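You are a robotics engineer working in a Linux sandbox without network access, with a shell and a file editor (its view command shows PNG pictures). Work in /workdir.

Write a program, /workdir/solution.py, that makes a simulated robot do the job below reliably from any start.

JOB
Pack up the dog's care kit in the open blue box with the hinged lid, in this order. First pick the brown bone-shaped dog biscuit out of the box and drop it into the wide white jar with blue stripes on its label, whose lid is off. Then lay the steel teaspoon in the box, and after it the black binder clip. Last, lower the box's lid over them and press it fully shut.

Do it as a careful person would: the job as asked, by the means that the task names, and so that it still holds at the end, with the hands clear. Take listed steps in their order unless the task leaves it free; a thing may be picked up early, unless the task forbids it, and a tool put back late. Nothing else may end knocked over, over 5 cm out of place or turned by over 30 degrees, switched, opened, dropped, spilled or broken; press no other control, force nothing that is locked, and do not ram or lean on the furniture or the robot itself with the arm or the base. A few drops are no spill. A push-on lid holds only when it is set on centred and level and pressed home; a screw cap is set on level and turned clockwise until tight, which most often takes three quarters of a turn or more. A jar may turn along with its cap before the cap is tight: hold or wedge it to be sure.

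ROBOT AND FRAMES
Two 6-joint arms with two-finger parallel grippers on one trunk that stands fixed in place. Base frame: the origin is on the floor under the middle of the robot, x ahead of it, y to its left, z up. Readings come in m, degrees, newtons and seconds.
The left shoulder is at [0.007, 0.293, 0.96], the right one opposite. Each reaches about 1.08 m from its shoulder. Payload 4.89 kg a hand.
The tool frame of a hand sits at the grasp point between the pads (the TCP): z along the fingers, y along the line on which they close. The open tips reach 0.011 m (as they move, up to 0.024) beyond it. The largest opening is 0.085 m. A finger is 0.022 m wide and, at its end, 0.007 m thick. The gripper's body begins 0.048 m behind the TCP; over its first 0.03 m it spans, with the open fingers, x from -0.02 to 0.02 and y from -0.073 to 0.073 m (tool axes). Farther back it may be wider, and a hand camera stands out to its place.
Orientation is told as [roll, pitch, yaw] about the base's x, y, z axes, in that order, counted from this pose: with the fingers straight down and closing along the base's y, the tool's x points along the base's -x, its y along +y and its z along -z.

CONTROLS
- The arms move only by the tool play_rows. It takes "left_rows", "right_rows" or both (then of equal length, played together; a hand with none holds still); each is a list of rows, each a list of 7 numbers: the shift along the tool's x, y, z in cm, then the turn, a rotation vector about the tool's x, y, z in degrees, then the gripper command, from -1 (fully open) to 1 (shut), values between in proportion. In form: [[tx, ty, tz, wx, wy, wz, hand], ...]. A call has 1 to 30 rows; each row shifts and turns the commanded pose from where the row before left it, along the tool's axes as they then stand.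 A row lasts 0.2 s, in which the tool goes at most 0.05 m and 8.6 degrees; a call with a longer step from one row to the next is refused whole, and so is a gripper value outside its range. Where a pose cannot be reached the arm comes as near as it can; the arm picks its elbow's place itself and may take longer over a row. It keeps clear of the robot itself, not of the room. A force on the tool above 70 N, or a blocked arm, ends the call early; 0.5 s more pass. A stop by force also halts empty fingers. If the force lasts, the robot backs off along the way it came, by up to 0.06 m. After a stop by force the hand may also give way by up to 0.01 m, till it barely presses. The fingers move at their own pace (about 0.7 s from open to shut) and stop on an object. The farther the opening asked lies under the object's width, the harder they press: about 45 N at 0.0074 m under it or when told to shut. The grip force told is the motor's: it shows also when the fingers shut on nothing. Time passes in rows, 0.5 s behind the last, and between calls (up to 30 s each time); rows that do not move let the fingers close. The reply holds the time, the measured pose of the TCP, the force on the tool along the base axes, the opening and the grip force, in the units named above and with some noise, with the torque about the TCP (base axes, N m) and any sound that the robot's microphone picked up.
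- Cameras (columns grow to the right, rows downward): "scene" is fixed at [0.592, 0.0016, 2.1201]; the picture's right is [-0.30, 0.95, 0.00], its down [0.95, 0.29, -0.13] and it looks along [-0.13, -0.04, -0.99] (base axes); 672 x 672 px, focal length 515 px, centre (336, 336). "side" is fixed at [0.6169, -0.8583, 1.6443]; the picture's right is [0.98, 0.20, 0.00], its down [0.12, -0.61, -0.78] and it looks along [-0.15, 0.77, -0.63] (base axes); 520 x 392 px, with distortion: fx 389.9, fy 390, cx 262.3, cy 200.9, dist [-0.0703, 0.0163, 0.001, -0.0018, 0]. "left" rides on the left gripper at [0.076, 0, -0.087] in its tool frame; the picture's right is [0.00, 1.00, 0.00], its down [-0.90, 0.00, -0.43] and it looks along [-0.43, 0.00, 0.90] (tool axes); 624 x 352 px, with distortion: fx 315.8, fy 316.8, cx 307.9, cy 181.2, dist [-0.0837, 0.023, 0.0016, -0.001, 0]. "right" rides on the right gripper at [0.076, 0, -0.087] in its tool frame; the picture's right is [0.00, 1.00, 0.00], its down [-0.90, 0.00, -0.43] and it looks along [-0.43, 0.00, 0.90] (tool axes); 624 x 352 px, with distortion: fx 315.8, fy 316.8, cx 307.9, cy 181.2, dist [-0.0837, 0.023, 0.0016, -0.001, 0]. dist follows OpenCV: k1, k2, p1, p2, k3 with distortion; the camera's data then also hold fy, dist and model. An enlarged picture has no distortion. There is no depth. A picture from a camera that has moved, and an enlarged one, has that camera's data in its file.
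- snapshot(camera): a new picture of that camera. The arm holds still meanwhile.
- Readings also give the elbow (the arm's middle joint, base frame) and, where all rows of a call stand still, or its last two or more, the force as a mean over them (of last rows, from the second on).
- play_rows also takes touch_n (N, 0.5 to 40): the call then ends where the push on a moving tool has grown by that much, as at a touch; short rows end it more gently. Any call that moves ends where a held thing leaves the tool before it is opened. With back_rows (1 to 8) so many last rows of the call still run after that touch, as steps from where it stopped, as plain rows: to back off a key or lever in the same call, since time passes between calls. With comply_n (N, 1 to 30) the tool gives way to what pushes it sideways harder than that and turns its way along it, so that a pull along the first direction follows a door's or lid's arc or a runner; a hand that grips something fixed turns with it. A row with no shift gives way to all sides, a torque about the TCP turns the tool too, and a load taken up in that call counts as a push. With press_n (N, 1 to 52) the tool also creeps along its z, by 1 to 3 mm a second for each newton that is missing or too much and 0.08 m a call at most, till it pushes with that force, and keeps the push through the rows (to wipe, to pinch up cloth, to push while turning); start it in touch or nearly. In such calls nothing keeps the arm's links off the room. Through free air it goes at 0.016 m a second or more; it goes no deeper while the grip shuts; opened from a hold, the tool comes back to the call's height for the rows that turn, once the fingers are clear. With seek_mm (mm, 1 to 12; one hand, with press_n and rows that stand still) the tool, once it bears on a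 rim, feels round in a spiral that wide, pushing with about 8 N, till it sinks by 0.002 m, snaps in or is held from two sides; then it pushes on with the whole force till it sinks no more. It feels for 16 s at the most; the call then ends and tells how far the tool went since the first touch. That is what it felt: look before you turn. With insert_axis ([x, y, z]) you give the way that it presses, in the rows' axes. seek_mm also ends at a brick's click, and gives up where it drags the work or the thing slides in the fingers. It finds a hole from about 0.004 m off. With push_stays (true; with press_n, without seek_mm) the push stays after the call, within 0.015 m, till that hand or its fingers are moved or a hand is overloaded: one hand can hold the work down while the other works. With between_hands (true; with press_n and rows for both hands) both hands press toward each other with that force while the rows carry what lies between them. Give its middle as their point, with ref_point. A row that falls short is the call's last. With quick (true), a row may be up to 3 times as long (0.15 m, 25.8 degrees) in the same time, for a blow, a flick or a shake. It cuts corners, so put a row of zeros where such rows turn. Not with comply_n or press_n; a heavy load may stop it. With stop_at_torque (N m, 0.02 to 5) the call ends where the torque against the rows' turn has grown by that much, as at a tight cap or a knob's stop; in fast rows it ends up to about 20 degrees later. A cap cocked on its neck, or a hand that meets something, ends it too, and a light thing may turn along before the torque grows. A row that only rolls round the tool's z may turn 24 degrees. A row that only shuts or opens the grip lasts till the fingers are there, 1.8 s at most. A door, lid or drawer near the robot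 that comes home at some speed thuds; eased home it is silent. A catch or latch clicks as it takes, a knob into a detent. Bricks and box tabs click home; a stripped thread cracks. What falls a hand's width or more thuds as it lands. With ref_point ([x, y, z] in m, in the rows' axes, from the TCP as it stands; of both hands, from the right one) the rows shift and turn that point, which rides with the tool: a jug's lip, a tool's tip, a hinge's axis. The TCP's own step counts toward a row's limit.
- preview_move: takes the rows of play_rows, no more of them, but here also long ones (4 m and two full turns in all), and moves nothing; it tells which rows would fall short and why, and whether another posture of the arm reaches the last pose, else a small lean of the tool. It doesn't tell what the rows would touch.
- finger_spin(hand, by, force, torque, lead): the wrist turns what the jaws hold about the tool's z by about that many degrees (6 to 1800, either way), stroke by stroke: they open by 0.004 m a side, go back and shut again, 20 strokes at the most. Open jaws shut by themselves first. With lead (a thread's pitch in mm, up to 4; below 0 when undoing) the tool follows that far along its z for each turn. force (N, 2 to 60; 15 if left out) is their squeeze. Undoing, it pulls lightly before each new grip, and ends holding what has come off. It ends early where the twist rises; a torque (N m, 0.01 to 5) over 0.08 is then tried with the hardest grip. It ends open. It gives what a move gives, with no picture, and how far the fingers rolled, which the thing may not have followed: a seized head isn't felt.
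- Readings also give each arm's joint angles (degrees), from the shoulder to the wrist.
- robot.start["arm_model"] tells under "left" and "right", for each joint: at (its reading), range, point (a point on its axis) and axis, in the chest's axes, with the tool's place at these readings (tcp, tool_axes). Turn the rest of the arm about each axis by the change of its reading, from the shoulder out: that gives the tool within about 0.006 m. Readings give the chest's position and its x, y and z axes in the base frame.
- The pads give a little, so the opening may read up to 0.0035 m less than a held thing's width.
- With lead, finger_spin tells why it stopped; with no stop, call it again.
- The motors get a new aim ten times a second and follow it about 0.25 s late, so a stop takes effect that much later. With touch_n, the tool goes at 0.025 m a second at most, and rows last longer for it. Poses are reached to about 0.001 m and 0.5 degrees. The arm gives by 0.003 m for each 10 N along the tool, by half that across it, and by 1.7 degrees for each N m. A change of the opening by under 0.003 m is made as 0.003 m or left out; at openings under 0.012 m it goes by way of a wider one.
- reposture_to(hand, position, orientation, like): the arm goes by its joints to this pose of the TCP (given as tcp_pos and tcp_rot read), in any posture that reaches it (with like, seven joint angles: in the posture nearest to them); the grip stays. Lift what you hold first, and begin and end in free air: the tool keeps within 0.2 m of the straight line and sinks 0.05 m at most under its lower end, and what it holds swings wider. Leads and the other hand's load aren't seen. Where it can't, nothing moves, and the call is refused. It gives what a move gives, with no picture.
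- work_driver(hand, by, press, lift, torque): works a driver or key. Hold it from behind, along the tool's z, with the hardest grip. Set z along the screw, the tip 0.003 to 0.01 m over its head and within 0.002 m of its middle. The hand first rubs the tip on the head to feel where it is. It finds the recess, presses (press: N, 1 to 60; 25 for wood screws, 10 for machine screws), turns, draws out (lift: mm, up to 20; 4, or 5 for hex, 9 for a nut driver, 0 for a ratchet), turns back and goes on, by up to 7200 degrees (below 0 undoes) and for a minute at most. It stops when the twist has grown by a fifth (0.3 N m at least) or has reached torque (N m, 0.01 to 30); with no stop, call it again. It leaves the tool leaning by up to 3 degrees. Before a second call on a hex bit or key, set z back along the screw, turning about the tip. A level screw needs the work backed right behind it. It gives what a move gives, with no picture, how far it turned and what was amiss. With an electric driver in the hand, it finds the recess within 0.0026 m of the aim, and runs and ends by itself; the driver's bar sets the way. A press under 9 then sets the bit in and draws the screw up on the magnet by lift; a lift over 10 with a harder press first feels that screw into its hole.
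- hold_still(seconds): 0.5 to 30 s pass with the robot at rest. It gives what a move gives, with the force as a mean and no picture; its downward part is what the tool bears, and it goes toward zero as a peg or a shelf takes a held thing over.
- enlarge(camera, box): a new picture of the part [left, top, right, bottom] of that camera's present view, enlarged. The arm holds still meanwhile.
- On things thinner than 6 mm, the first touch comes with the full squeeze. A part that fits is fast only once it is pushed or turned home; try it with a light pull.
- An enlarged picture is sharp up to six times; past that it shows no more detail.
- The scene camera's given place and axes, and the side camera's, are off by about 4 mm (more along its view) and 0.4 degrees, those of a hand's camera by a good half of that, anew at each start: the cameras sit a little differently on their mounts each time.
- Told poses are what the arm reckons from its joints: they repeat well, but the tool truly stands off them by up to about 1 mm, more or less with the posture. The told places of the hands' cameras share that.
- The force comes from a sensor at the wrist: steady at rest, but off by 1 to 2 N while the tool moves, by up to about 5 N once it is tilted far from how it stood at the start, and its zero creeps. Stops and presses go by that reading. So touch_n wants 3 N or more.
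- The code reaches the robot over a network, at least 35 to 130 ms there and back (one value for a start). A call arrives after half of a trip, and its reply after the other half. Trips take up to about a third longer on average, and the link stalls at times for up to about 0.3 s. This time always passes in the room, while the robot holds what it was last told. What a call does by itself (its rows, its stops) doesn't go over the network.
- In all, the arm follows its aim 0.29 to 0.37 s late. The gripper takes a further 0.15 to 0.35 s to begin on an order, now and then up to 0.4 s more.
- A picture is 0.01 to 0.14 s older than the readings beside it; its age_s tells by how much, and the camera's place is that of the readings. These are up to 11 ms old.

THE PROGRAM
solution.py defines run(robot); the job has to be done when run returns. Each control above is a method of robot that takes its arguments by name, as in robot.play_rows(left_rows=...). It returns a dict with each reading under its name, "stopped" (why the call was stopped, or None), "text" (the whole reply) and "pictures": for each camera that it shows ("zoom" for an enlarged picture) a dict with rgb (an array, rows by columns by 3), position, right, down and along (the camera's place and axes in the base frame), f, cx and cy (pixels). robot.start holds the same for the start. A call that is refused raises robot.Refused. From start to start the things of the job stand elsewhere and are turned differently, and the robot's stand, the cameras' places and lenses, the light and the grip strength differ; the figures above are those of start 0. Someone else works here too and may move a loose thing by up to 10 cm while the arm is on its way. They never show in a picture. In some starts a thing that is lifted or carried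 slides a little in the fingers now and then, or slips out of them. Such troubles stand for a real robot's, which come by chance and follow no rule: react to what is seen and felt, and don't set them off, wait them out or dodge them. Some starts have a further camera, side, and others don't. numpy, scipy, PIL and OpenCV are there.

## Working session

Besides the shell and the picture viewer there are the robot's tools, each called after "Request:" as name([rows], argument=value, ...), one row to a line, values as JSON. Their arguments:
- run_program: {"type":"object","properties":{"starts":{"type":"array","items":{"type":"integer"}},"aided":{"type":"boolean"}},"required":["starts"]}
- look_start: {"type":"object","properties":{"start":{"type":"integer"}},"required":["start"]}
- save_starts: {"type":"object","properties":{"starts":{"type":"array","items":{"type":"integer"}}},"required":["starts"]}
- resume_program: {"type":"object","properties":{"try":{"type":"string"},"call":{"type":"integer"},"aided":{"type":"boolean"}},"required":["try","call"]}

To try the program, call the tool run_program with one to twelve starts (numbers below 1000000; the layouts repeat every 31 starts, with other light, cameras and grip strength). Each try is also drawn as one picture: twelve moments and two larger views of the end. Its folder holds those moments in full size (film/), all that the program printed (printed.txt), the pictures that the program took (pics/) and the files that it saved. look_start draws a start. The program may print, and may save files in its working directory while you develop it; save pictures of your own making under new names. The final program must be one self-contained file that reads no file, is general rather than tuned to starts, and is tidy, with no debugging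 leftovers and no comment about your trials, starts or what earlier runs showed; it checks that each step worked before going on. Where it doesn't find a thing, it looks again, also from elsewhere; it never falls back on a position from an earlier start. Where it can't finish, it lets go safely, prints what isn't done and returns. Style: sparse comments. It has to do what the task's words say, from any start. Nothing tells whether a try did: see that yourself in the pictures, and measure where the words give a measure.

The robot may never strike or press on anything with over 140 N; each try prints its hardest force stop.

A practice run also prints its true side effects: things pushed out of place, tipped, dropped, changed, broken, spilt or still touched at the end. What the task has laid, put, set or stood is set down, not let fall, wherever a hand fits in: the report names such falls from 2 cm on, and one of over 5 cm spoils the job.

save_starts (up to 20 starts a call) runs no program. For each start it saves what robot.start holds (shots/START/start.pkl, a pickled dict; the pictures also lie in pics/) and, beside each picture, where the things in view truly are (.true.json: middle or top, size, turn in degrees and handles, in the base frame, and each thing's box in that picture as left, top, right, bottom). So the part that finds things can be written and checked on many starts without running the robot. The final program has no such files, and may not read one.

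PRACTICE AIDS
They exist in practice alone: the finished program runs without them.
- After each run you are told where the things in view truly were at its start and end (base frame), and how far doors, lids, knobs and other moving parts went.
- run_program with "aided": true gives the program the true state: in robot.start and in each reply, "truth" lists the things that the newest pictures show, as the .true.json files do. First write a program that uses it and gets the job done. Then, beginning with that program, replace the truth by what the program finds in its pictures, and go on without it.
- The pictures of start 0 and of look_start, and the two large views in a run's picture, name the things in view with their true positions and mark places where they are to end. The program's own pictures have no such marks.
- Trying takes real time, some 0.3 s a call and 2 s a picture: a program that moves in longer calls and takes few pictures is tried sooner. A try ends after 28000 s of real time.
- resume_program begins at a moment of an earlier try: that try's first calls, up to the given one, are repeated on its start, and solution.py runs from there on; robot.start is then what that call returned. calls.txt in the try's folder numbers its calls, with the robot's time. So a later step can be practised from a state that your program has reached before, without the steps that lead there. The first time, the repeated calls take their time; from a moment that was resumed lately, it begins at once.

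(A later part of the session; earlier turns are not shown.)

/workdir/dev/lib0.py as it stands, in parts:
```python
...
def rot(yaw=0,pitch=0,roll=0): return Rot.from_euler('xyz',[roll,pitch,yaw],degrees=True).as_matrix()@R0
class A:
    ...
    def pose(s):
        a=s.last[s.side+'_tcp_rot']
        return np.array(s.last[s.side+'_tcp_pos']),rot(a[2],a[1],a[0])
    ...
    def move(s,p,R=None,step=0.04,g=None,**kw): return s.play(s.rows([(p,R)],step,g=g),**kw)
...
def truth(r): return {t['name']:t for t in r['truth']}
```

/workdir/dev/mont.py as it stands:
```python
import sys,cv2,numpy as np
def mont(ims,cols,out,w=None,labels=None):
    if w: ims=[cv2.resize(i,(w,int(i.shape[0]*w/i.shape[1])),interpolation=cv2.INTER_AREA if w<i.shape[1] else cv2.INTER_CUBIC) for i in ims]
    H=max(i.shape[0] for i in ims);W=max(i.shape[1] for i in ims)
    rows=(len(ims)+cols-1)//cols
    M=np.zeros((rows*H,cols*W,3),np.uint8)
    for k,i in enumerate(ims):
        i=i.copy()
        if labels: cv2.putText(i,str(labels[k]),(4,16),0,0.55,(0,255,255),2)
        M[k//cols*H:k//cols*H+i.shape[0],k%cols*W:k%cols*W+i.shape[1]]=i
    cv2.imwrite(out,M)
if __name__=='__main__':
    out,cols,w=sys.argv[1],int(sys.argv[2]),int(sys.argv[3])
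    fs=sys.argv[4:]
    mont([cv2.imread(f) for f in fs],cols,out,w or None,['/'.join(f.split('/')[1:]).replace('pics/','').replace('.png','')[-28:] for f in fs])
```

```bash
cd /workdir; cut -c1-260 runs/007_start0/printed.txt | sed 's/the force on the tool changed.*/TOUCH/; s/None None \[\]//' | head -90; ls runs/007_start0/pics/*.png
```

```text
left 1.9 [0.4495, 0.3499, 1.25] [-0.2, 0.1, 0.0] F [-0.1, -1.2, 0.5] T [0.17, -0.01, 0.01] op 0.0852 0.0 
right 4.2 [0.4496, -0.3499, 1.2495] [0.1, 0.1, 0.0] F [-0.1, 0.5, 0.5] T [-0.08, 0.0, -0.01] op 0.0852 0.0 
right 7.2 [0.6205, -0.0397, 1.1499] [-0.1, 0.1, -0.1] F [0.7, 0.4, 0.9] T [-0.06, 0.09, 0.01] op 0.0379 0.0 
right 8.5 [0.6204, -0.0408, 1.0404] [0.1, 0.1, -0.1] F [0.2, -0.1, 0.6] T [0.0, 0.02, 0.01] op 0.0379 0.2 
right 9.7 [0.6203, -0.0397, 0.9742] [0.1, 0.1, -0.1] F [0.3, 0.4, 0.3] T [-0.06, 0.05, 0.01] op 0.0379 0.0 
right 11.2 [0.6201, -0.0395, 0.9582] [-0.4, -0.1, 0.4] F [-0.2, -0.3, 0.2] T [0.03, -0.03, 0.03] op 0.0379 0.0 
right 14.1 [0.62, -0.0399, 0.9416] [0.0, -0.3, 0.1] F [0.4, 1.4, 1.8] T [-0.19, 0.02, 0.01] op 0.0379 0.0 stopped in row 11 (right hand): TOUCH
right 15.0 [0.6202, -0.0399, 0.9437] [0.1, -0.3, 0.1] F [0.0, 0.5, 0.8] T [-0.08, 0.0, -0.02] op 0.0379 0.1 
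right 16.6 [0.6202, -0.0399, 0.9437] [0.0, -0.3, 0.1] F [-0.2, 0.8, 0.7] T [-0.12, -0.02, -0.01] op 0.0281 7.5 
right 18.7 [0.62, -0.0401, 1.0801] [0.1, -0.4, 0.1] F [-0.3, -0.2, 0.0] T [0.03, -0.03, 0.0] op 0.0281 7.6 
right 22.3 [0.5777, -0.431, 1.0801] [0.1, 0.2, 0.0] F [0.5, 0.7, 0.2] T [-0.1, 0.08, 0.02] op 0.0281 6.9 
right 23.5 [0.5795, -0.4305, 1.0549] [-0.1, 0.3, 0.0] F [0.7, 0.9, 0.3] T [-0.14, 0.11, 0.02] op 0.0281 7.7 
right 26.3 [0.5797, -0.4307, 1.0053] [0.0, -0.2, 0.0] F [0.3, -0.7, -0.1] T [0.09, 0.01, 0.01] op 0.0281 7.4 
right 27.7 [0.5796, -0.4307, 1.0053] [0.0, -0.2, 0.0] F [-0.1, 0.0, 0.2] T [0.0, -0.03, 0.01] op 0.0336 0.1 
[]
right 29.0 [0.5789, -0.4312, 1.0602] [0.0, -0.2, 0.0] F [0.1, 0.8, 0.0] T [-0.1, 0.0, -0.02] op 0.0336 0.0 
right 30.8 [0.6288, -0.431, 1.0991] [-0.2, 0.1, 0.0] F [-0.3, 0.2, 0.8] T [-0.06, -0.04, 0.0] op 0.0852 0.1 
{'name': 'dog biscuit', 'centre': [0.578, -0.426, 0.925], 'size': [0.058, 0.028, 0.012], 'yaw': 2.0, 'tilt': 0, 'foot_top_z': [0.919, 0.931]}
right 32.7 [0.4502, -0.3499, 1.2002] [0.1, -0.3, 0.0] F [0.6, 0.2, 0.1] T [-0.03, 0.08, 0.0] op 0.0852 0.0 
left 34.7 [0.517, 0.1704, 1.1494] [0.5, -0.1, -32.1] F [0.4, 0.5, 0.6] T [-0.07, 0.07, 0.0] op 0.0252 0.0 
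left 36.0 [0.5169, 0.1695, 1.0398] [0.0, 0.1, -32.1] F [0.3, 0.0, 0.4] T [0.01, 0.05, 0.01] op 0.0252 0.0 
left 37.3 [0.5177, 0.1696, 0.9752] [-0.4, -0.1, -31.6] F [-0.2, -0.3, 0.2] T [0.04, -0.03, 0.01] op 0.0252 0.0 
left 38.9 [0.5167, 0.1701, 0.9577] [0.0, 0.2, -32.1] F [0.2, 0.1, 0.7] T [0.0, 0.03, 0.0] op 0.0252 0.1 
left 41.7 [0.5166, 0.1701, 0.9392] [0.0, 0.2, -32.1] F [-0.3, 0.0, 1.2] T [0.0, -0.03, -0.01] op 0.0252 0.0 stopped in row 12 (left hand): TOUCH
left 42.6 [0.5167, 0.1702, 0.9403] [0.0, 0.2, -32.1] F [0.1, 0.1, 0.4] T [-0.02, 0.04, -0.02] op 0.0252 0.1 
left 44.2 [0.5166, 0.1703, 0.9405] [0.2, -0.1, -32.1] F [-0.2, -0.1, 0.4] T [-0.01, -0.03, -0.01] op 0.0072 44.3 
left 45.8 [0.5161, 0.1704, 1.0199] [0.2, 0.0, -32.1] F [0.0, -0.2, -0.5] T [0.03, 0.02, -0.01] op 0.0072 44.1 
{'name': 'teaspoon', 'centre': [0.525, 0.165, 1.002], 'size': [0.14, 0.029, 0.014], 'yaw': -33.0, 'tilt': 0, 'foot_top_z': [0.995, 1.009], 'handles': [[0.509, 0.176, 1.002]]}
left 47.6 [0.5171, 0.1706, 1.1498] [0.2, 0.0, -32.1] F [0.3, 0.1, -0.3] T [0.0, 0.06, 0.0] op 0.0072 44.5 
left 50.1 [0.6398, -0.0406, 1.1507] [0.3, -0.2, -90.0] F [-0.4, 0.2, -0.3] T [-0.04, -0.05, -0.01] op 0.0072 44.3 
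left 52.0 [0.6393, -0.0394, 0.9997] [-0.1, 0.1, -90.0] F [0.0, 0.2, 0.0] T [-0.02, 0.03, 0.01] op 0.0072 43.6 
{'name': 'teaspoon', 'centre': [0.639, -0.049, 0.981], 'size': [0.14, 0.029, 0.014], 'yaw': -91.0, 'tilt': 1, 'foot_top_z': [0.974, 0.989], 'handles': [[0.64, -0.03, 0.981]]}
left 54.6 [0.6396, -0.0397, 0.9558] [-0.1, 0.1, -90.0] F [0.1, -0.3, 0.1] T [0.04, 0.02, 0.0] op 0.0072 44.1 
left 57.1 [0.6398, -0.04, 0.9444] [-0.2, 0.0, -90.0] F [0.0, -0.3, 1.0] T [0.06, 0.01, 0.0] op 0.0072 43.5 stopped in row 9 (left hand): TOUCH
left 58.0 [0.6401, -0.0402, 0.9451] [-0.2, 0.1, -90.0] F [0.2, -0.1, 0.4] T [0.01, 0.05, 0.01] op 0.0072 44.3 
left 59.3 [0.6401, -0.0402, 0.9451] [-0.2, 0.1, -90.0] F [-0.3, -0.3, 0.8] T [0.05, -0.02, 0.01] op 0.0199 0.0 
[]
left 61.3 [0.6399, -0.0398, 1.0001] [-0.1, 0.1, -90.0] F [0.2, 0.2, -0.1] T [-0.03, 0.05, 0.0] op 0.0199 0.1 
left 62.8 [0.6003, -0.0398, 1.1498] [-0.1, 0.1, -90.0] F [-0.1, 0.0, -0.5] T [0.0, 0.01, 0.0] op 0.0199 0.1 
{'name': 'teaspoon', 'centre': [0.64, -0.05, 0.926], 'size': [0.14, 0.029, 0.014], 'yaw': -90.0, 'tilt': 0, 'foot_top_z': [0.919, 0.933], 'handles': [[0.64, -0.03, 0.926]]}
left 67.0 [0.6128, 0.45, 1.1494] [-0.3, 0.2, 46.2] F [-0.3, 0.0, 0.2] T [0.01, -0.04, -0.01] op 0.046 0.2 
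left 68.3 [0.6142, 0.4506, 1.0394] [0.3, 0.0, 46.1] F [0.0, -0.3, 0.3] T [0.04, 0.01, 0.0] op 0.046 0.1 
left 69.5 [0.6136, 0.45, 0.9756] [0.3, 0.0, 45.6] F [0.1, -0.2, 0.4] T [0.03, 0.03, 0.0] op 0.046 0.0 
left 71.1 [0.6136, 0.4502, 0.9577] [-0.3, -0.3, 46.0] F [0.1, -0.2, 0.7] T [0.02, 0.03, 0.01] op 0.046 0.0 
left 74.2 [0.6136, 0.4501, 0.9369] [0.0, 0.2, 46.0] F [-0.1, 0.0, 0.7] T [-0.02, 0.01, 0.01] op 0.046 0.1 stopped in row 13 (left hand): TOUCH
left 75.1 [0.6136, 0.4502, 0.9399] [0.0, 0.2, 46.0] F [-0.1, -0.2, -0.3] T [0.04, -0.01, -0.01] op 0.046 0.0 
left 77.2 [0.6137, 0.4502, 0.94] [-0.1, 0.2, 46.0] F [0.1, -0.2, 0.0] T [0.02, 0.02, -0.01] op 0.0319 44.5 
left 79.0 [0.6132, 0.4499, 1.0196] [0.0, 0.2, 46.0] F [0.2, 0.1, -0.1] T [-0.02, 0.05, -0.02] op 0.0319 43.9 
{'name': 'bag clip', 'centre': [0.603, 0.44, 1.003], 'size': [0.032, 0.053, 0.017], 'yaw': 136.0, 'tilt': 0, 'foot_top_z': [0.995, 1.012]}
left 80.8 [0.6129, 0.4496, 1.1501] [0.0, 0.2, 46.0] F [-0.1, -0.1, -0.5] T [0.0, 0.0, -0.01] op 0.0319 44.5 
left 85.1 [0.6011, -0.0398, 1.1511] [0.0, -0.3, 0.1] F [0.1, -0.1, -0.1] T [0.02, 0.02, -0.01] op 0.0319 43.8 
left 87.2 [0.6001, -0.0398, 0.9993] [0.0, 0.4, -0.1] F [0.0, -0.1, -0.1] T [0.01, 0.01, 0.0] op 0.0319 43.7 
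left 89.7 [0.6003, -0.04, 0.9554] [0.0, 0.4, -0.1] F [-0.3, -0.3, 0.8] T [0.03, -0.04, 0.02] op 0.0319 44.0 
left 92.1 [0.6, -0.0401, 0.9442] [0.0, 0.3, -0.1] F [0.4, -0.2, 0.7] T [0.01, 0.05, -0.01] op 0.0319 44.0 stopped in row 9 (left hand): TOUCH
left 93.0 [0.6, -0.0399, 0.9448] [0.0, 0.4, -0.1] F [0.3, 0.0, 0.1] T [-0.02, 0.05, 0.01] op 0.0319 44.2 
left 94.3 [0.6, -0.0399, 0.9448] [0.0, 0.4, -0.1] F [-0.1, 0.1, 0.5] T [-0.02, 0.01, 0.0] op 0.0415 0.1 
[]
left 96.3 [0.5996, -0.0397, 1.0001] [0.0, 0.3, -0.1] F [-0.3, -0.4, -0.6] T [0.06, -0.03, -0.02] op 0.0415 0.1 
left 98.3 [0.5995, -0.0396, 1.1201] [-0.1, 0.3, -0.1] F [0.1, 0.0, -0.3] T [-0.01, 0.02, -0.02] op 0.0848 0.0 
{'name': 'bag clip', 'centre': [0.586, -0.04, 0.927], 'size': [0.032, 0.053, 0.017], 'yaw': 90.0, 'tilt': 0, 'foot_top_z': [0.919, 0.936]}
left 101.3 [0.4487, 0.3493, 1.1997] [0.0, -0.3, -0.1] F [0.4, -0.5, 0.6] T [0.07, 0.06, 0.0] op 0.0848 0.1 
right 104.4 [0.747, -0.0397, 1.1516] [0.3, 0.2, 89.9] F [0.5, 0.2, -0.1] T [-0.02, 0.06, 0.0] op 0.0504 0.0 
right 107.6 [0.7472, -0.04, 1.0916] [-0.1, 0.0, 90.2] F [0.5, 0.5, 0.6] T [-0.08, 0.07, 0.03] op 0.0504 0.1 
right 110.4 [0.685, -0.0404, 1.0977] [-10.0, 0.0, 90.0] F [0.5, 0.0, 0.1] T [0.0, 0.05, 0.01] op 0.0504 0.0 
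{'name': 'lunch box lid', 'centre': [0.708, -0.04, 1.035], 'handles': [[0.686, -0.04, 1.103]], 'moves': 'turns', 'axis': [0.0, 1.0, 0.0], 'pivot': [0.691, -0.04, 0.96], 'now': 85.7, 'shut_open': [0.0, 105.0]} []
right 113.2 [0.6384, -0.0398, 1.089] [-30.2, -0.2, 90.1] F [1.3, -0.8, -0.1] T [0.08, 0.12, 0.07] op 0.0504 0.4 
{'name': 'lunch box lid', 'centre': [0.67, -0.04, 1.034], 'handles': [[0.619, -0.04, 1.083]], 'moves': 'turns', 'axis': [0.0, 1.0, 0.0], 'pivot': [0.691, -0.04, 0.96], 'now': 57.3, 'shut_open': [0.0, 105.0]} []
right 116.1 [0.5936, -0.0395, 1.0684] [-49.9, -0.1, 89.7] F [1.2, -0.7, -0.9] T [0.07, 0.01, 0.12] op 0.0504 0.4 
{'name': 'lunch box lid', 'centre': [0.647, -0.04, 1.023], 'handles': [[0.582, -0.04, 1.053]], 'moves': 'turns', 'axis': [0.0, 1.0, 0.0], 'pivot': [0.691, -0.04, 0.96], 'now': 38.2, 'shut_open': [0.0, 105.0]} []
right 119.0 [0.5652, -0.0399, 1.0307] [-49.9, -0.1, 90.3] F [1.0, -0.7, -0.6] T [0.06, 0.03, 0.1] op 0.0504 0.3 
{'name': 'lunch box lid', 'centre': [0.628, -0.04, 1.004], 'handles': [[0.557, -0.04, 1.01]], 'moves': 'turns', 'axis': [0.0, 1.0, 0.0], 'pivot': [0.691, -0.04, 0.96], 'now': 18.4, 'shut_open': [0.0, 105.0]} []
right 121.9 [0.5539, -0.0405, 1.0002] [-50.0, 0.4, 89.7] F [0.0, -0.5, -0.8] T [-0.01, -0.07, 0.06] op 0.0504 0.5 
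{'name': 'lunch box lid', 'centre': [0.62, -0.04, 0.988], 'handles': [[0.549, -0.04, 0.978]], 'moves': 'turns', 'axis': [0.0, 1.0, 0.0], 'pivot': [0.691, -0.04, 0.96], 'now': 4.9, 'shut_open': [0.0, 105.0]} []
right 124.7 [0.532, -0.0403, 1.0202] [-49.9, -0.1, 90.3] F [1.3, -1.3, -0.6] T [0.09, -0.01, 0.13] op 0.0504 0.1 
[]
{'name': 'lunch box lid', 'centre': [0.619, -0.04, 0.985], 'handles': [[0.549, -0.04, 0.972]], 'moves': 'turns', 'axis': [0.0, 1.0, 0.0], 'pivot': [0.691, -0.04, 0.959], 'now': 2.6, 'shut_open': [0.0, 105.0]}
right 126.1 [0.4618, -0.0406, 1.0775] [-50.1, -0.2, 89.8] F [1.4, -0.6, -1.1] T [0.02, -0.01, 0.06] op 0.0504 0.0 
right 129.4 [0.5751, -0.0397, 1.1005] [-0.1, 0.0, 0.0] F [-0.4, 0.3, 0.5] T [-0.06, -0.06, 0.0] op 0.0 34.3 
right 130.6 [0.5755, -0.0392, 1.0397] [-0.1, 0.0, 0.0] F [-0.2, 0.3, 0.7] T [-0.05, -0.05, 0.02] op 0.0 34.3 
right 133.3 [0.5754, -0.0402, 1.0182] [0.0, -0.1, 0.0] F [0.1, -0.1, 2.9] T [0.0, -0.01, 0.01] op 0.0 34.9 stopped in row 11 (right hand): TOUCH
{'name': 'lunch box lid', 'centre': [0.619, -0.04, 0.985], 'handles': [[0.549, -0.04, 0.971]], 'moves': 'turns', 'axis': [0.0, 1.0, 0.0], 'pivot': [0.691, -0.04, 0.96], 'now': 2.3, 'shut_open': [0.0, 105.0]}
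right 135.2 [0.5751, -0.0401, 1.0167] [0.0, 0.0, 0.0] F [-0.7, -0.6, 7.1] T [-0.01, 0.01, 0.0] op 0.0 35.1 
8 [] 1.7
right 137.1 [0.5752, -0.0401, 1.0131] [0.0, -0.2, 0.0] F [-1.8, -0.9, 14.9] T [-0.11, 0.06, 0.0] op 0.0 35.0 
15 ['heard: click'] -0.0
right 139.0 [0.5752, -0.0401, 1.013] [0.0, -0.3, 0.0] F [-3.3, -2.3, 25.5] T [-0.06, 0.08, 0.02] op 0.0 35.2 
25 [] -0.0
right 141.0 [0.5752, -0.0401, 1.0129] [0.1, -0.4, 0.0] F [-4.0, -2.8, 35.7] T [-0.11, 0.18, 0.03] op 0.0 34.6 
35 [] -0.0
right 142.9 [0.5752, -0.0401, 1.0128] [0.1, -0.4, 0.0] F [-5.1, -3.6, 44.5] T [-0.11, 0.21, 0.0] op 0.0 34.3 
runs/007_start0/pics/000_left.png
runs/007_start0/pics/000_right.png
runs/007_start0/pics/000_scene.png
runs/007_start0/pics/000_side.png
runs/007_start0/pics/003_scene.png
runs/007_start0/pics/004_left.png
runs/007_start0/pics/005_right.png
runs/007_start0/pics/008_right.png
runs/007_start0/pics/011_right.png
runs/007_start0/pics/016_right.png
runs/007_start0/pics/019_right.png
runs/007_start0/pics/022_right.png
runs/007_start0/pics/024_right.png
runs/007_start0/pics/026_right.png
runs/007_start0/pics/031_right.png
runs/007_start0/pics/036_left.png
runs/007_start0/pics/038_left.png
runs/007_start0/pics/043_left.png
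runs/007_start0/pics/046_left.png
runs/007_start0/pics/048_left.png
runs/007_start0/pics/053_left.png
runs/007_start0/pics/059_left.png
runs/007_start0/pics/063_left.png
runs/007_start0/pics/067_left.png
runs/007_start0/pics/069_left.png
runs/007_start0/pics/074_left.png
runs/007_start0/pics/076_left.png
runs/007_start0/pics/078_left.png
runs/007_start0/pics/084_left.png
runs/007_start0/pics/093_left.png
runs/007_start0/pics/097_right.png
runs/007_start0/pics/099_right.png
runs/007_start0/pics/102_side.png
runs/007_start0/pics/103_right.png
runs/007_start0/pics/105_side.png
runs/007_start0/pics/106_right.png
runs/007_start0/pics/108_side.png
runs/007_start0/pics/109_right.png
runs/007_start0/pics/112_side.png
runs/007_start0/pics/113_right.png
runs/007_start0/pics/115_side.png
runs/007_start0/pics/116_right.png
runs/007_start0/pics/119_right.png
runs/007_start0/pics/122_right.png
runs/007_start0/pics/133_right.png
runs/007_start0/pics/135_scene.png
```

```bash
cd /workdir; d=runs/007_start0/pics; python3 dev/mont.py /tmp/a.png 3 0 $d/0{04,05,11,16,19,22,24,26,31,36,38,43,46,48,53}_*.png;  python3 dev/mont.py /tmp/b.png 3 0 $d/{059,063,067,069,074,076,084,093,097,108,115,116,119,122,133}_*.png
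```

```text
(no output)
```

View /tmp/a.png

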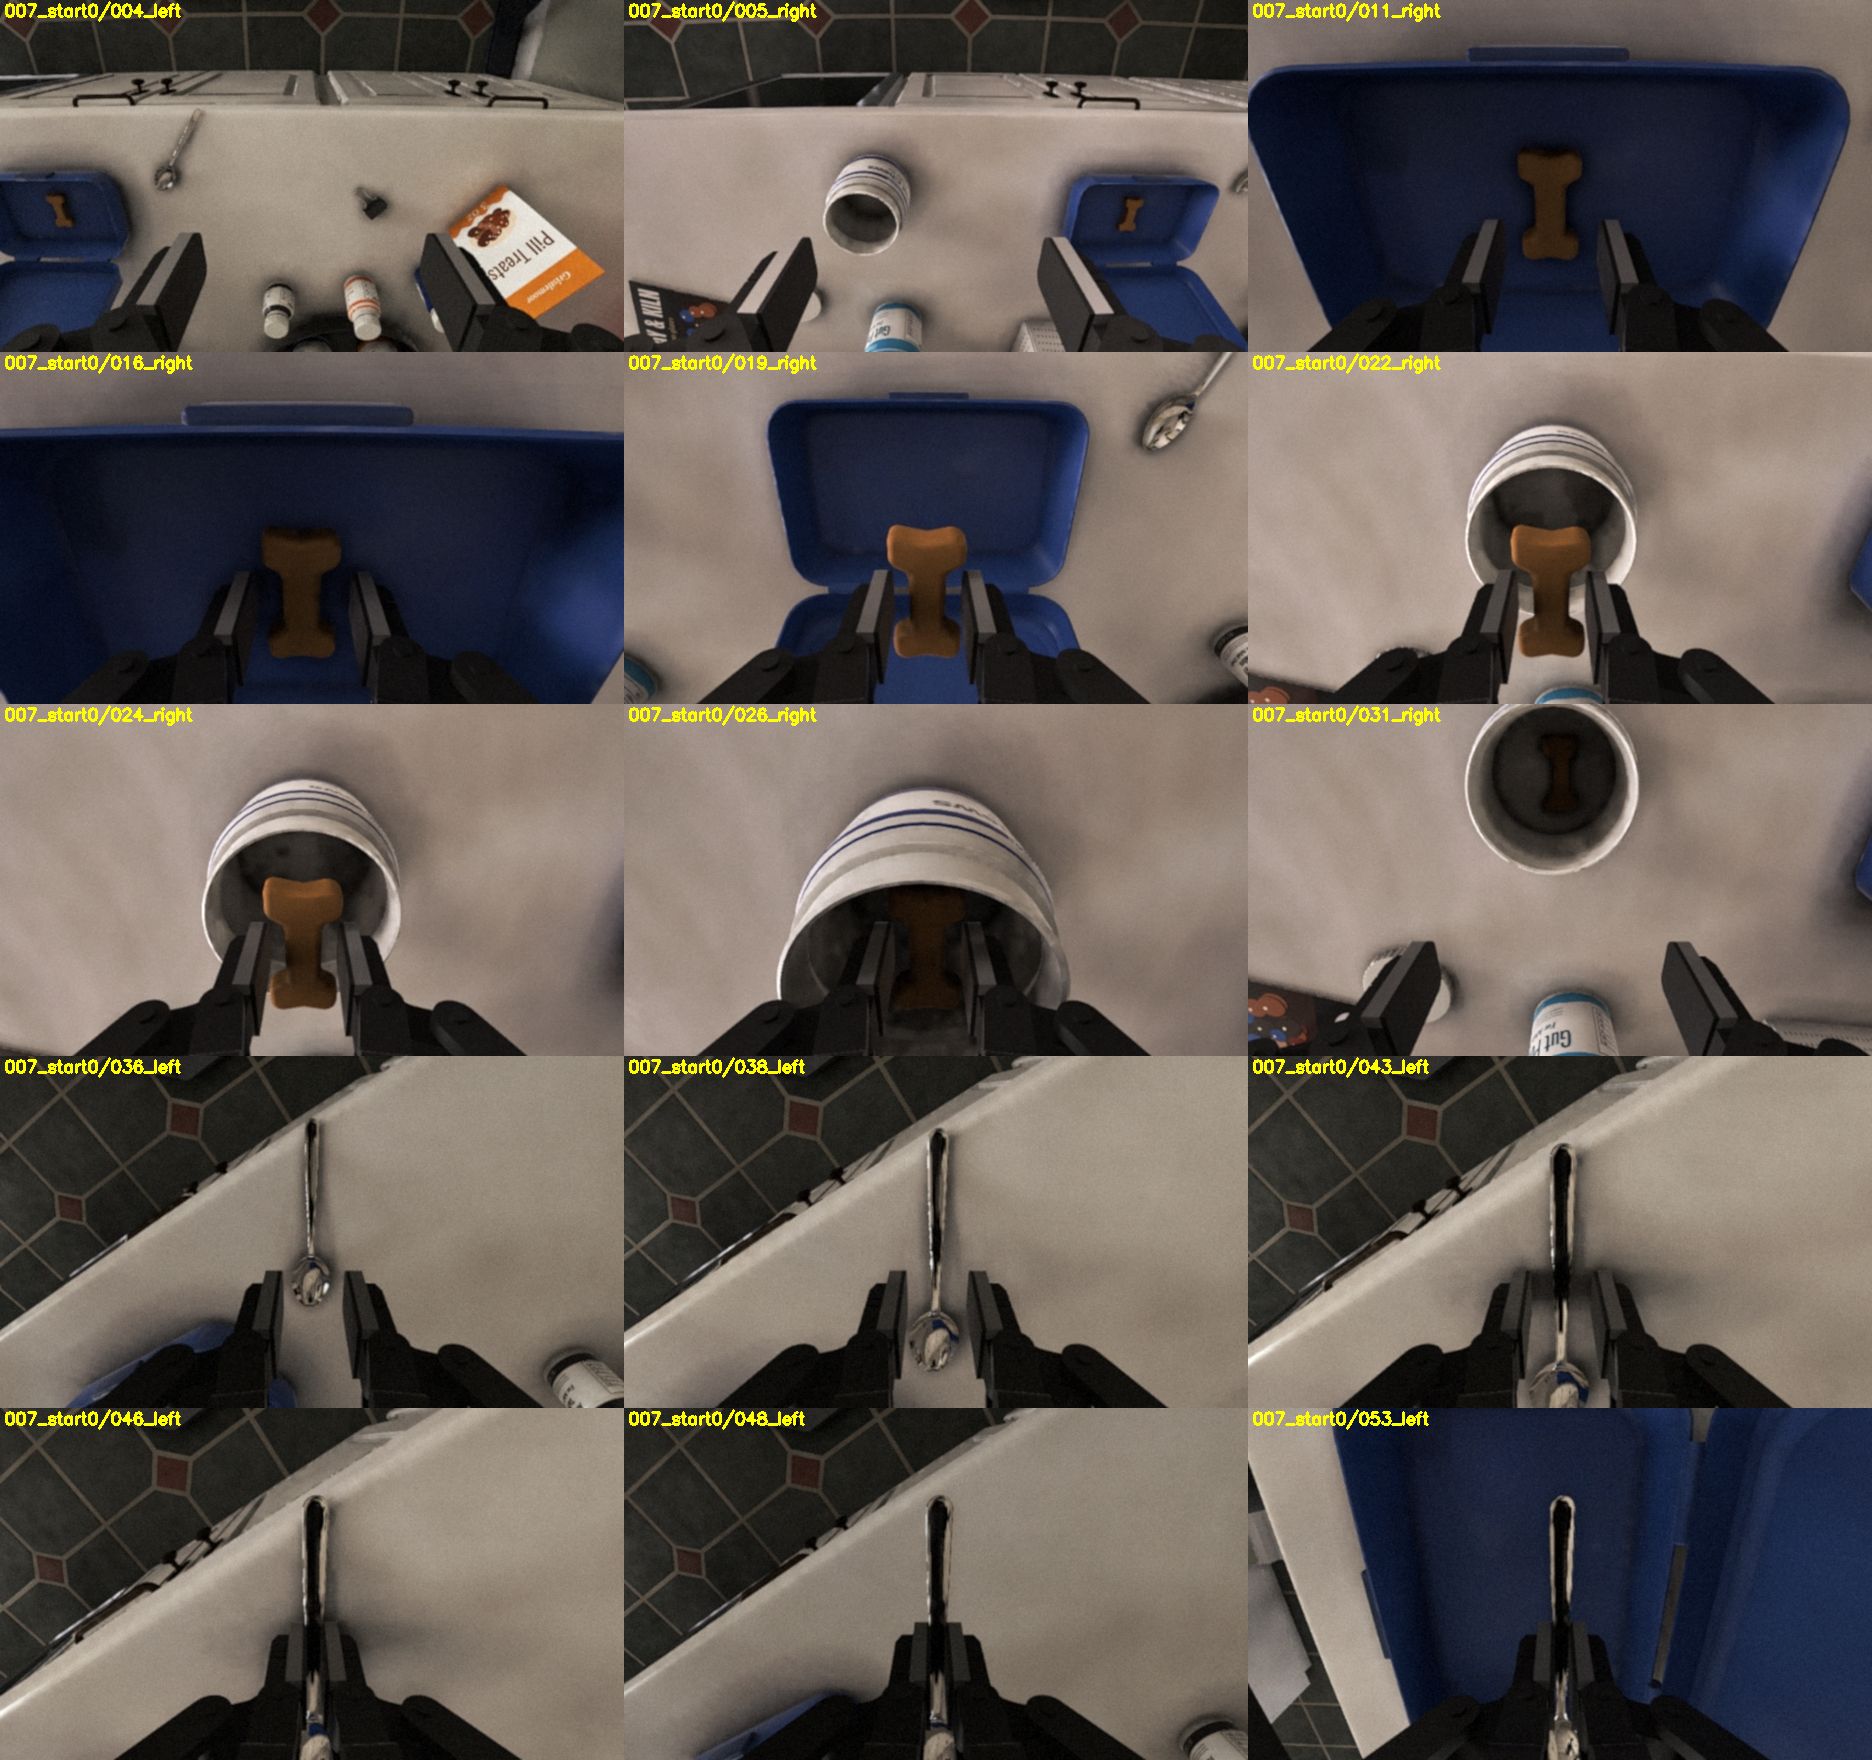

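View /tmp/b.png

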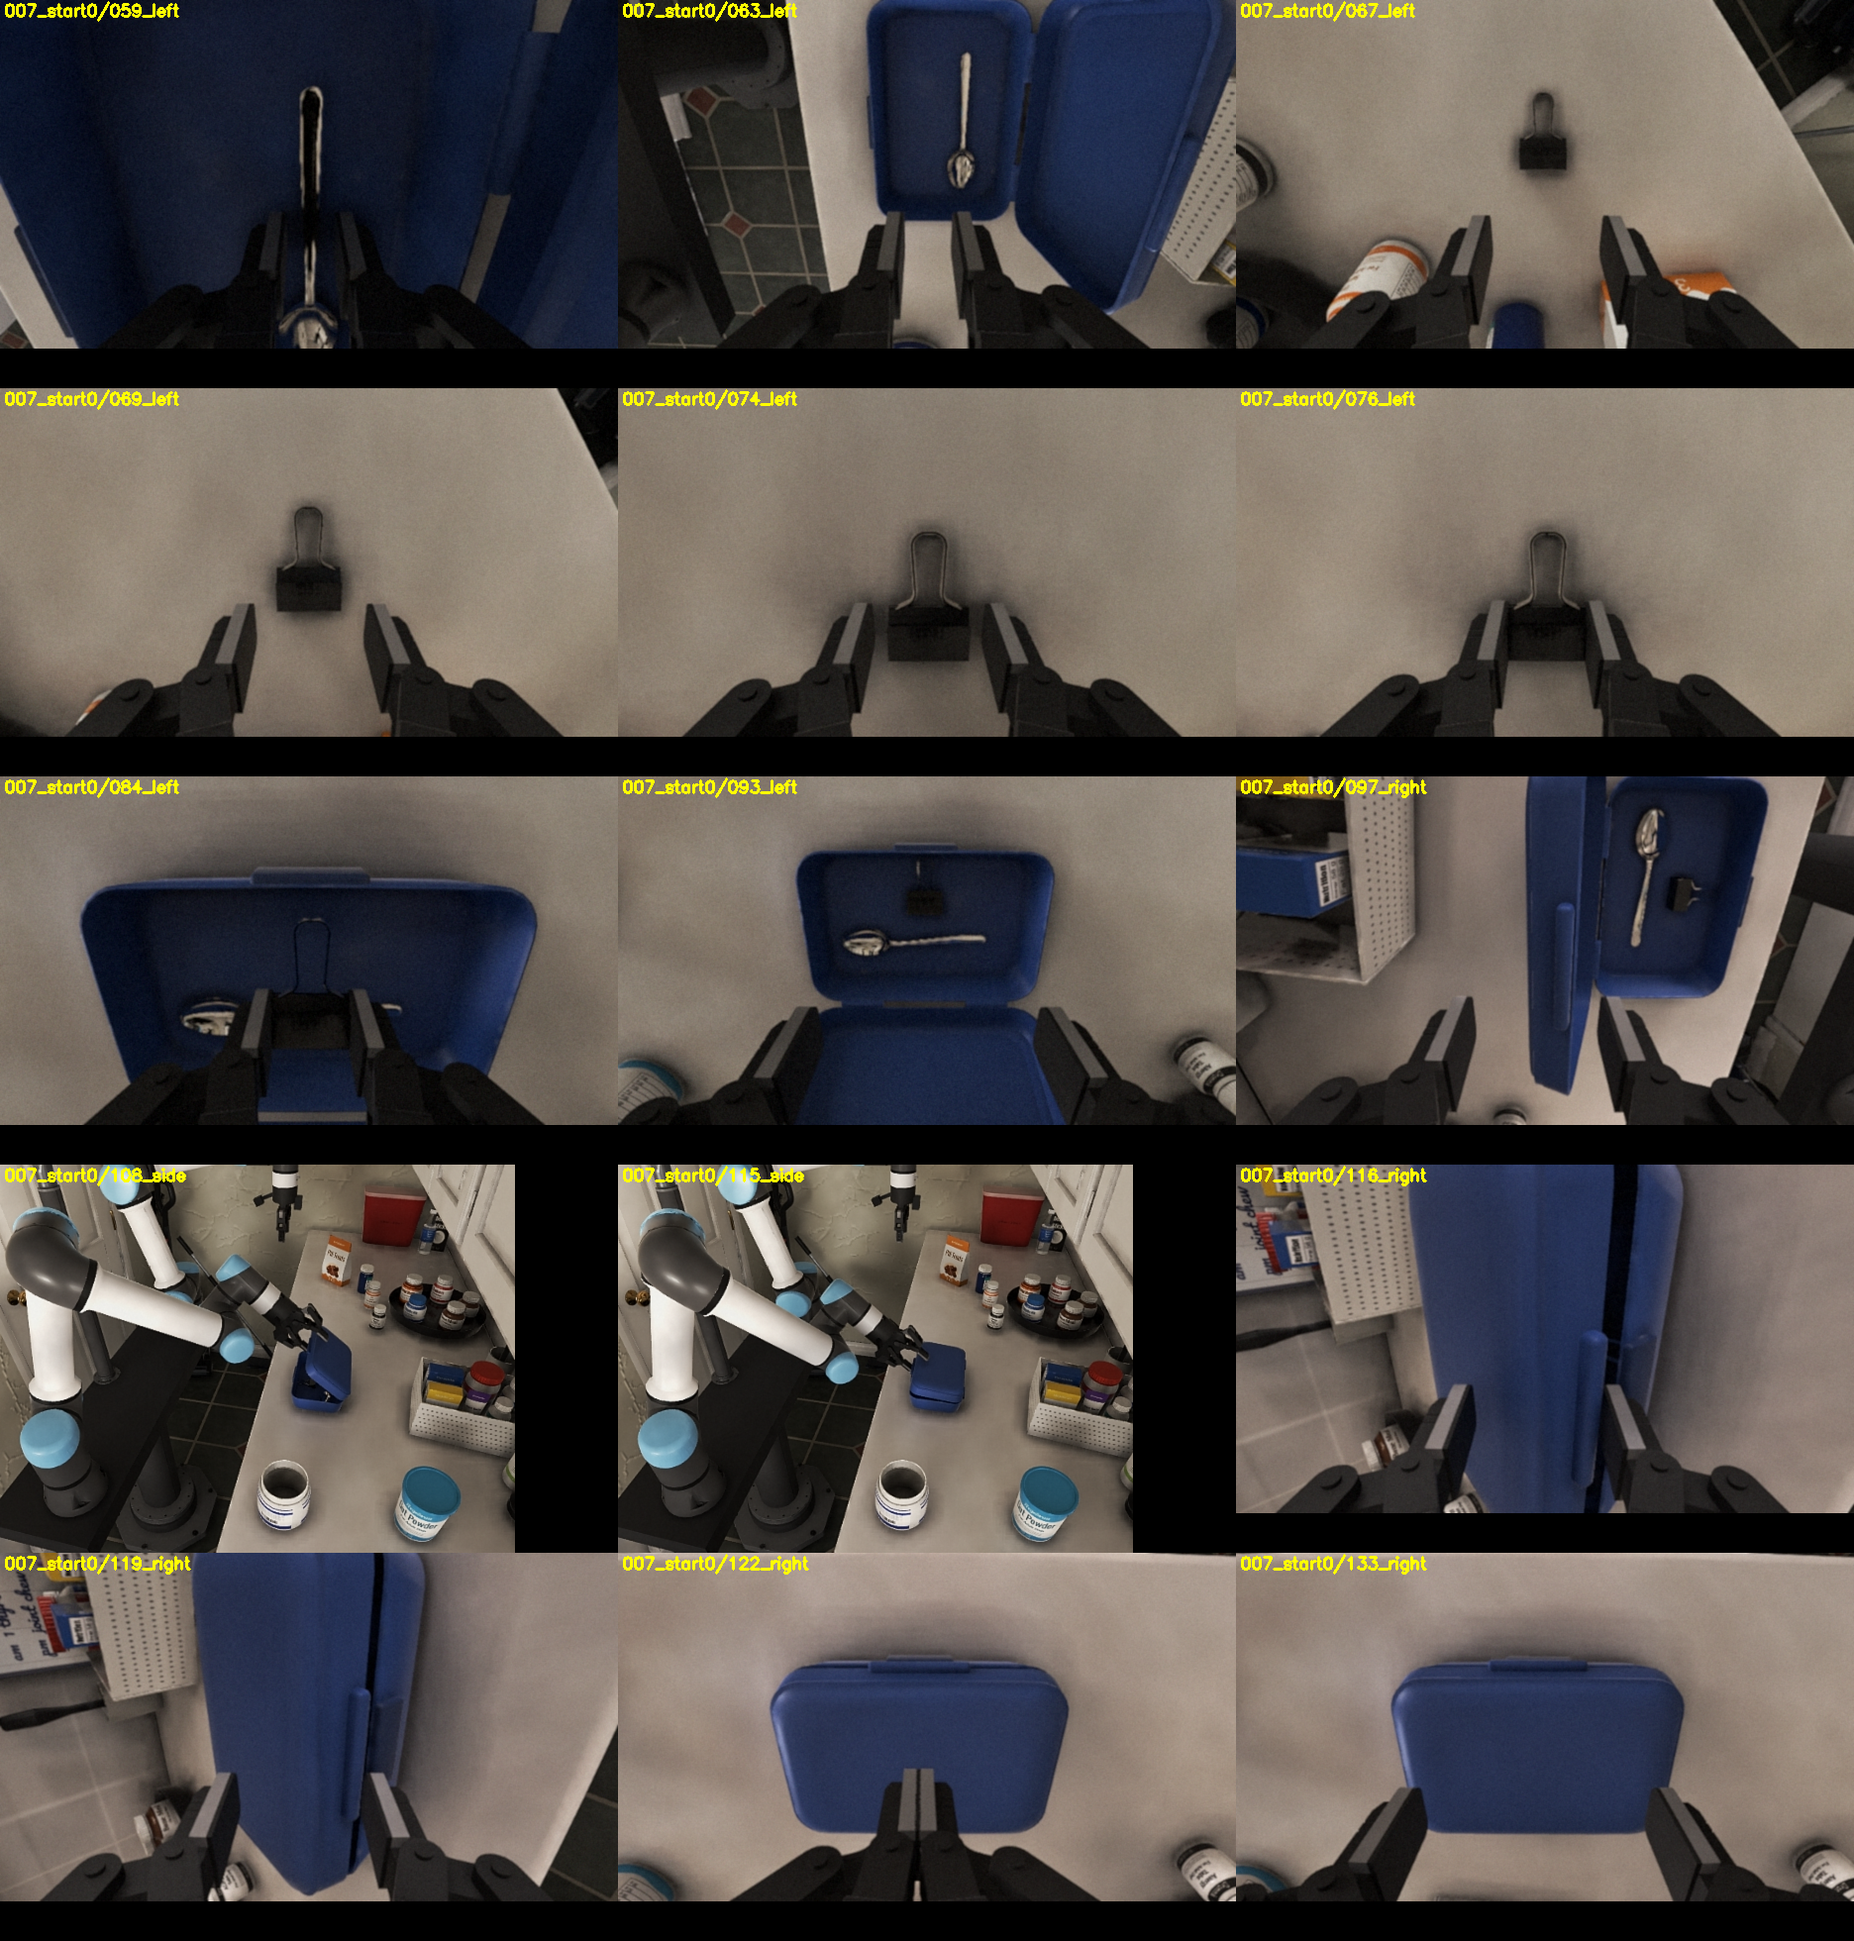

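```bash
cd /workdir; cat > dev/e5.py <<'E'
import pickle,builtins
def print(*a,**k):
    if a and a[0]=='MOVED': builtins.print(*a)
def G(w): return float(np.clip(1-2*w/0.085,-1,1))
def wrap(a,m=180): return (a+m/2)%m-m/2
def run(robot):
    T=truth(robot.start);D=[]
    rng=np.random.default_rng(int(abs(robot.start['pictures']['scene']['position'][0])*1e4))
    R=A(robot,'right');L=A(robot,'left')
    def look(c,tag):
        r=robot.snapshot(camera=c);n=truth(r)
        for k in n:
            if k in T and 'centre' in n[k] and 'centre' in T[k] and k not in('supplement bottle','lid') and np.linalg.norm(np.subtract(n[k]['centre'],T[k]['centre']))>0.004: print('MOVED',tag,k,T[k]['centre'],T[k].get('yaw'),n[k]['centre'],n[k].get('yaw'))
        T.update(n);p=r['pictures'][c];p['rgb']=cv2.imencode('.png',p['rgb'])[1]
        H={'left':L,'right':R}.get(c)
        D.append(dict(tag=tag,cam=c,pic=p,truth=dict(T),pose=H and H.pose(),opening=H and H.last[c+'_opening']))
    b=np.array(T['dog biscuit']['centre']);bx,by=b[:2]
    L.move([0.42,0.40,1.27],rot(0,-15))
    R.move([0.42,-0.40,1.27],rot(0,-15))
    look('scene','park');look('left','park');look('right','park')
    def visit(H,name,f,w,zs,tag):
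        p,yaw=f(T[name]);p=p+rng.normal(0,0.004,2);yaw+=rng.normal(0,3)
        lean=np.clip((p[0]-bx-0.08)*250,0,25)
        Q=Rot.from_euler('y',-lean,degrees=True).as_matrix()@rot(yaw)
        for k,z in enumerate(zs):
            H.move(np.r_[p,0.94]-Q[:,2]*(z-0.94)/-Q[2,2],Q,g=G(w));look(H.side,tag+str(k))
        H.move(np.r_[p,0.94]-Q[:,2]*(1.16-0.94)/-Q[2,2],Q)
    visit(R,'dog biscuit',lambda t:(np.array(t['centre'][:2]),wrap(t['yaw'])),0.038,[1.16,0.98],'biscuit')
    visit(R,'chew jar',lambda t:(np.array(t['centre'][:2]),0),0.028,[1.16,1.065],'jar')
    R.move([0.42,-0.40,1.27],rot(0,-15))
    visit(L,'teaspoon',lambda t:(np.array(t['centre'][:2]),wrap(t['yaw'])),0.025,[1.16,0.985],'spoon')
    visit(L,'bag clip',lambda t:(np.array(t['centre'][:2])-0.014*np.array([-np.sin(np.radians(t['yaw'])),np.cos(np.radians(t['yaw']))]),wrap(t['yaw']+90)),0.046,[1.16,0.985],'clip')
    pickle.dump(D,open('data.pkl','wb'))
E
cat dev/lib0.py dev/e5.py > solution.py
```

```text
(no output)
```

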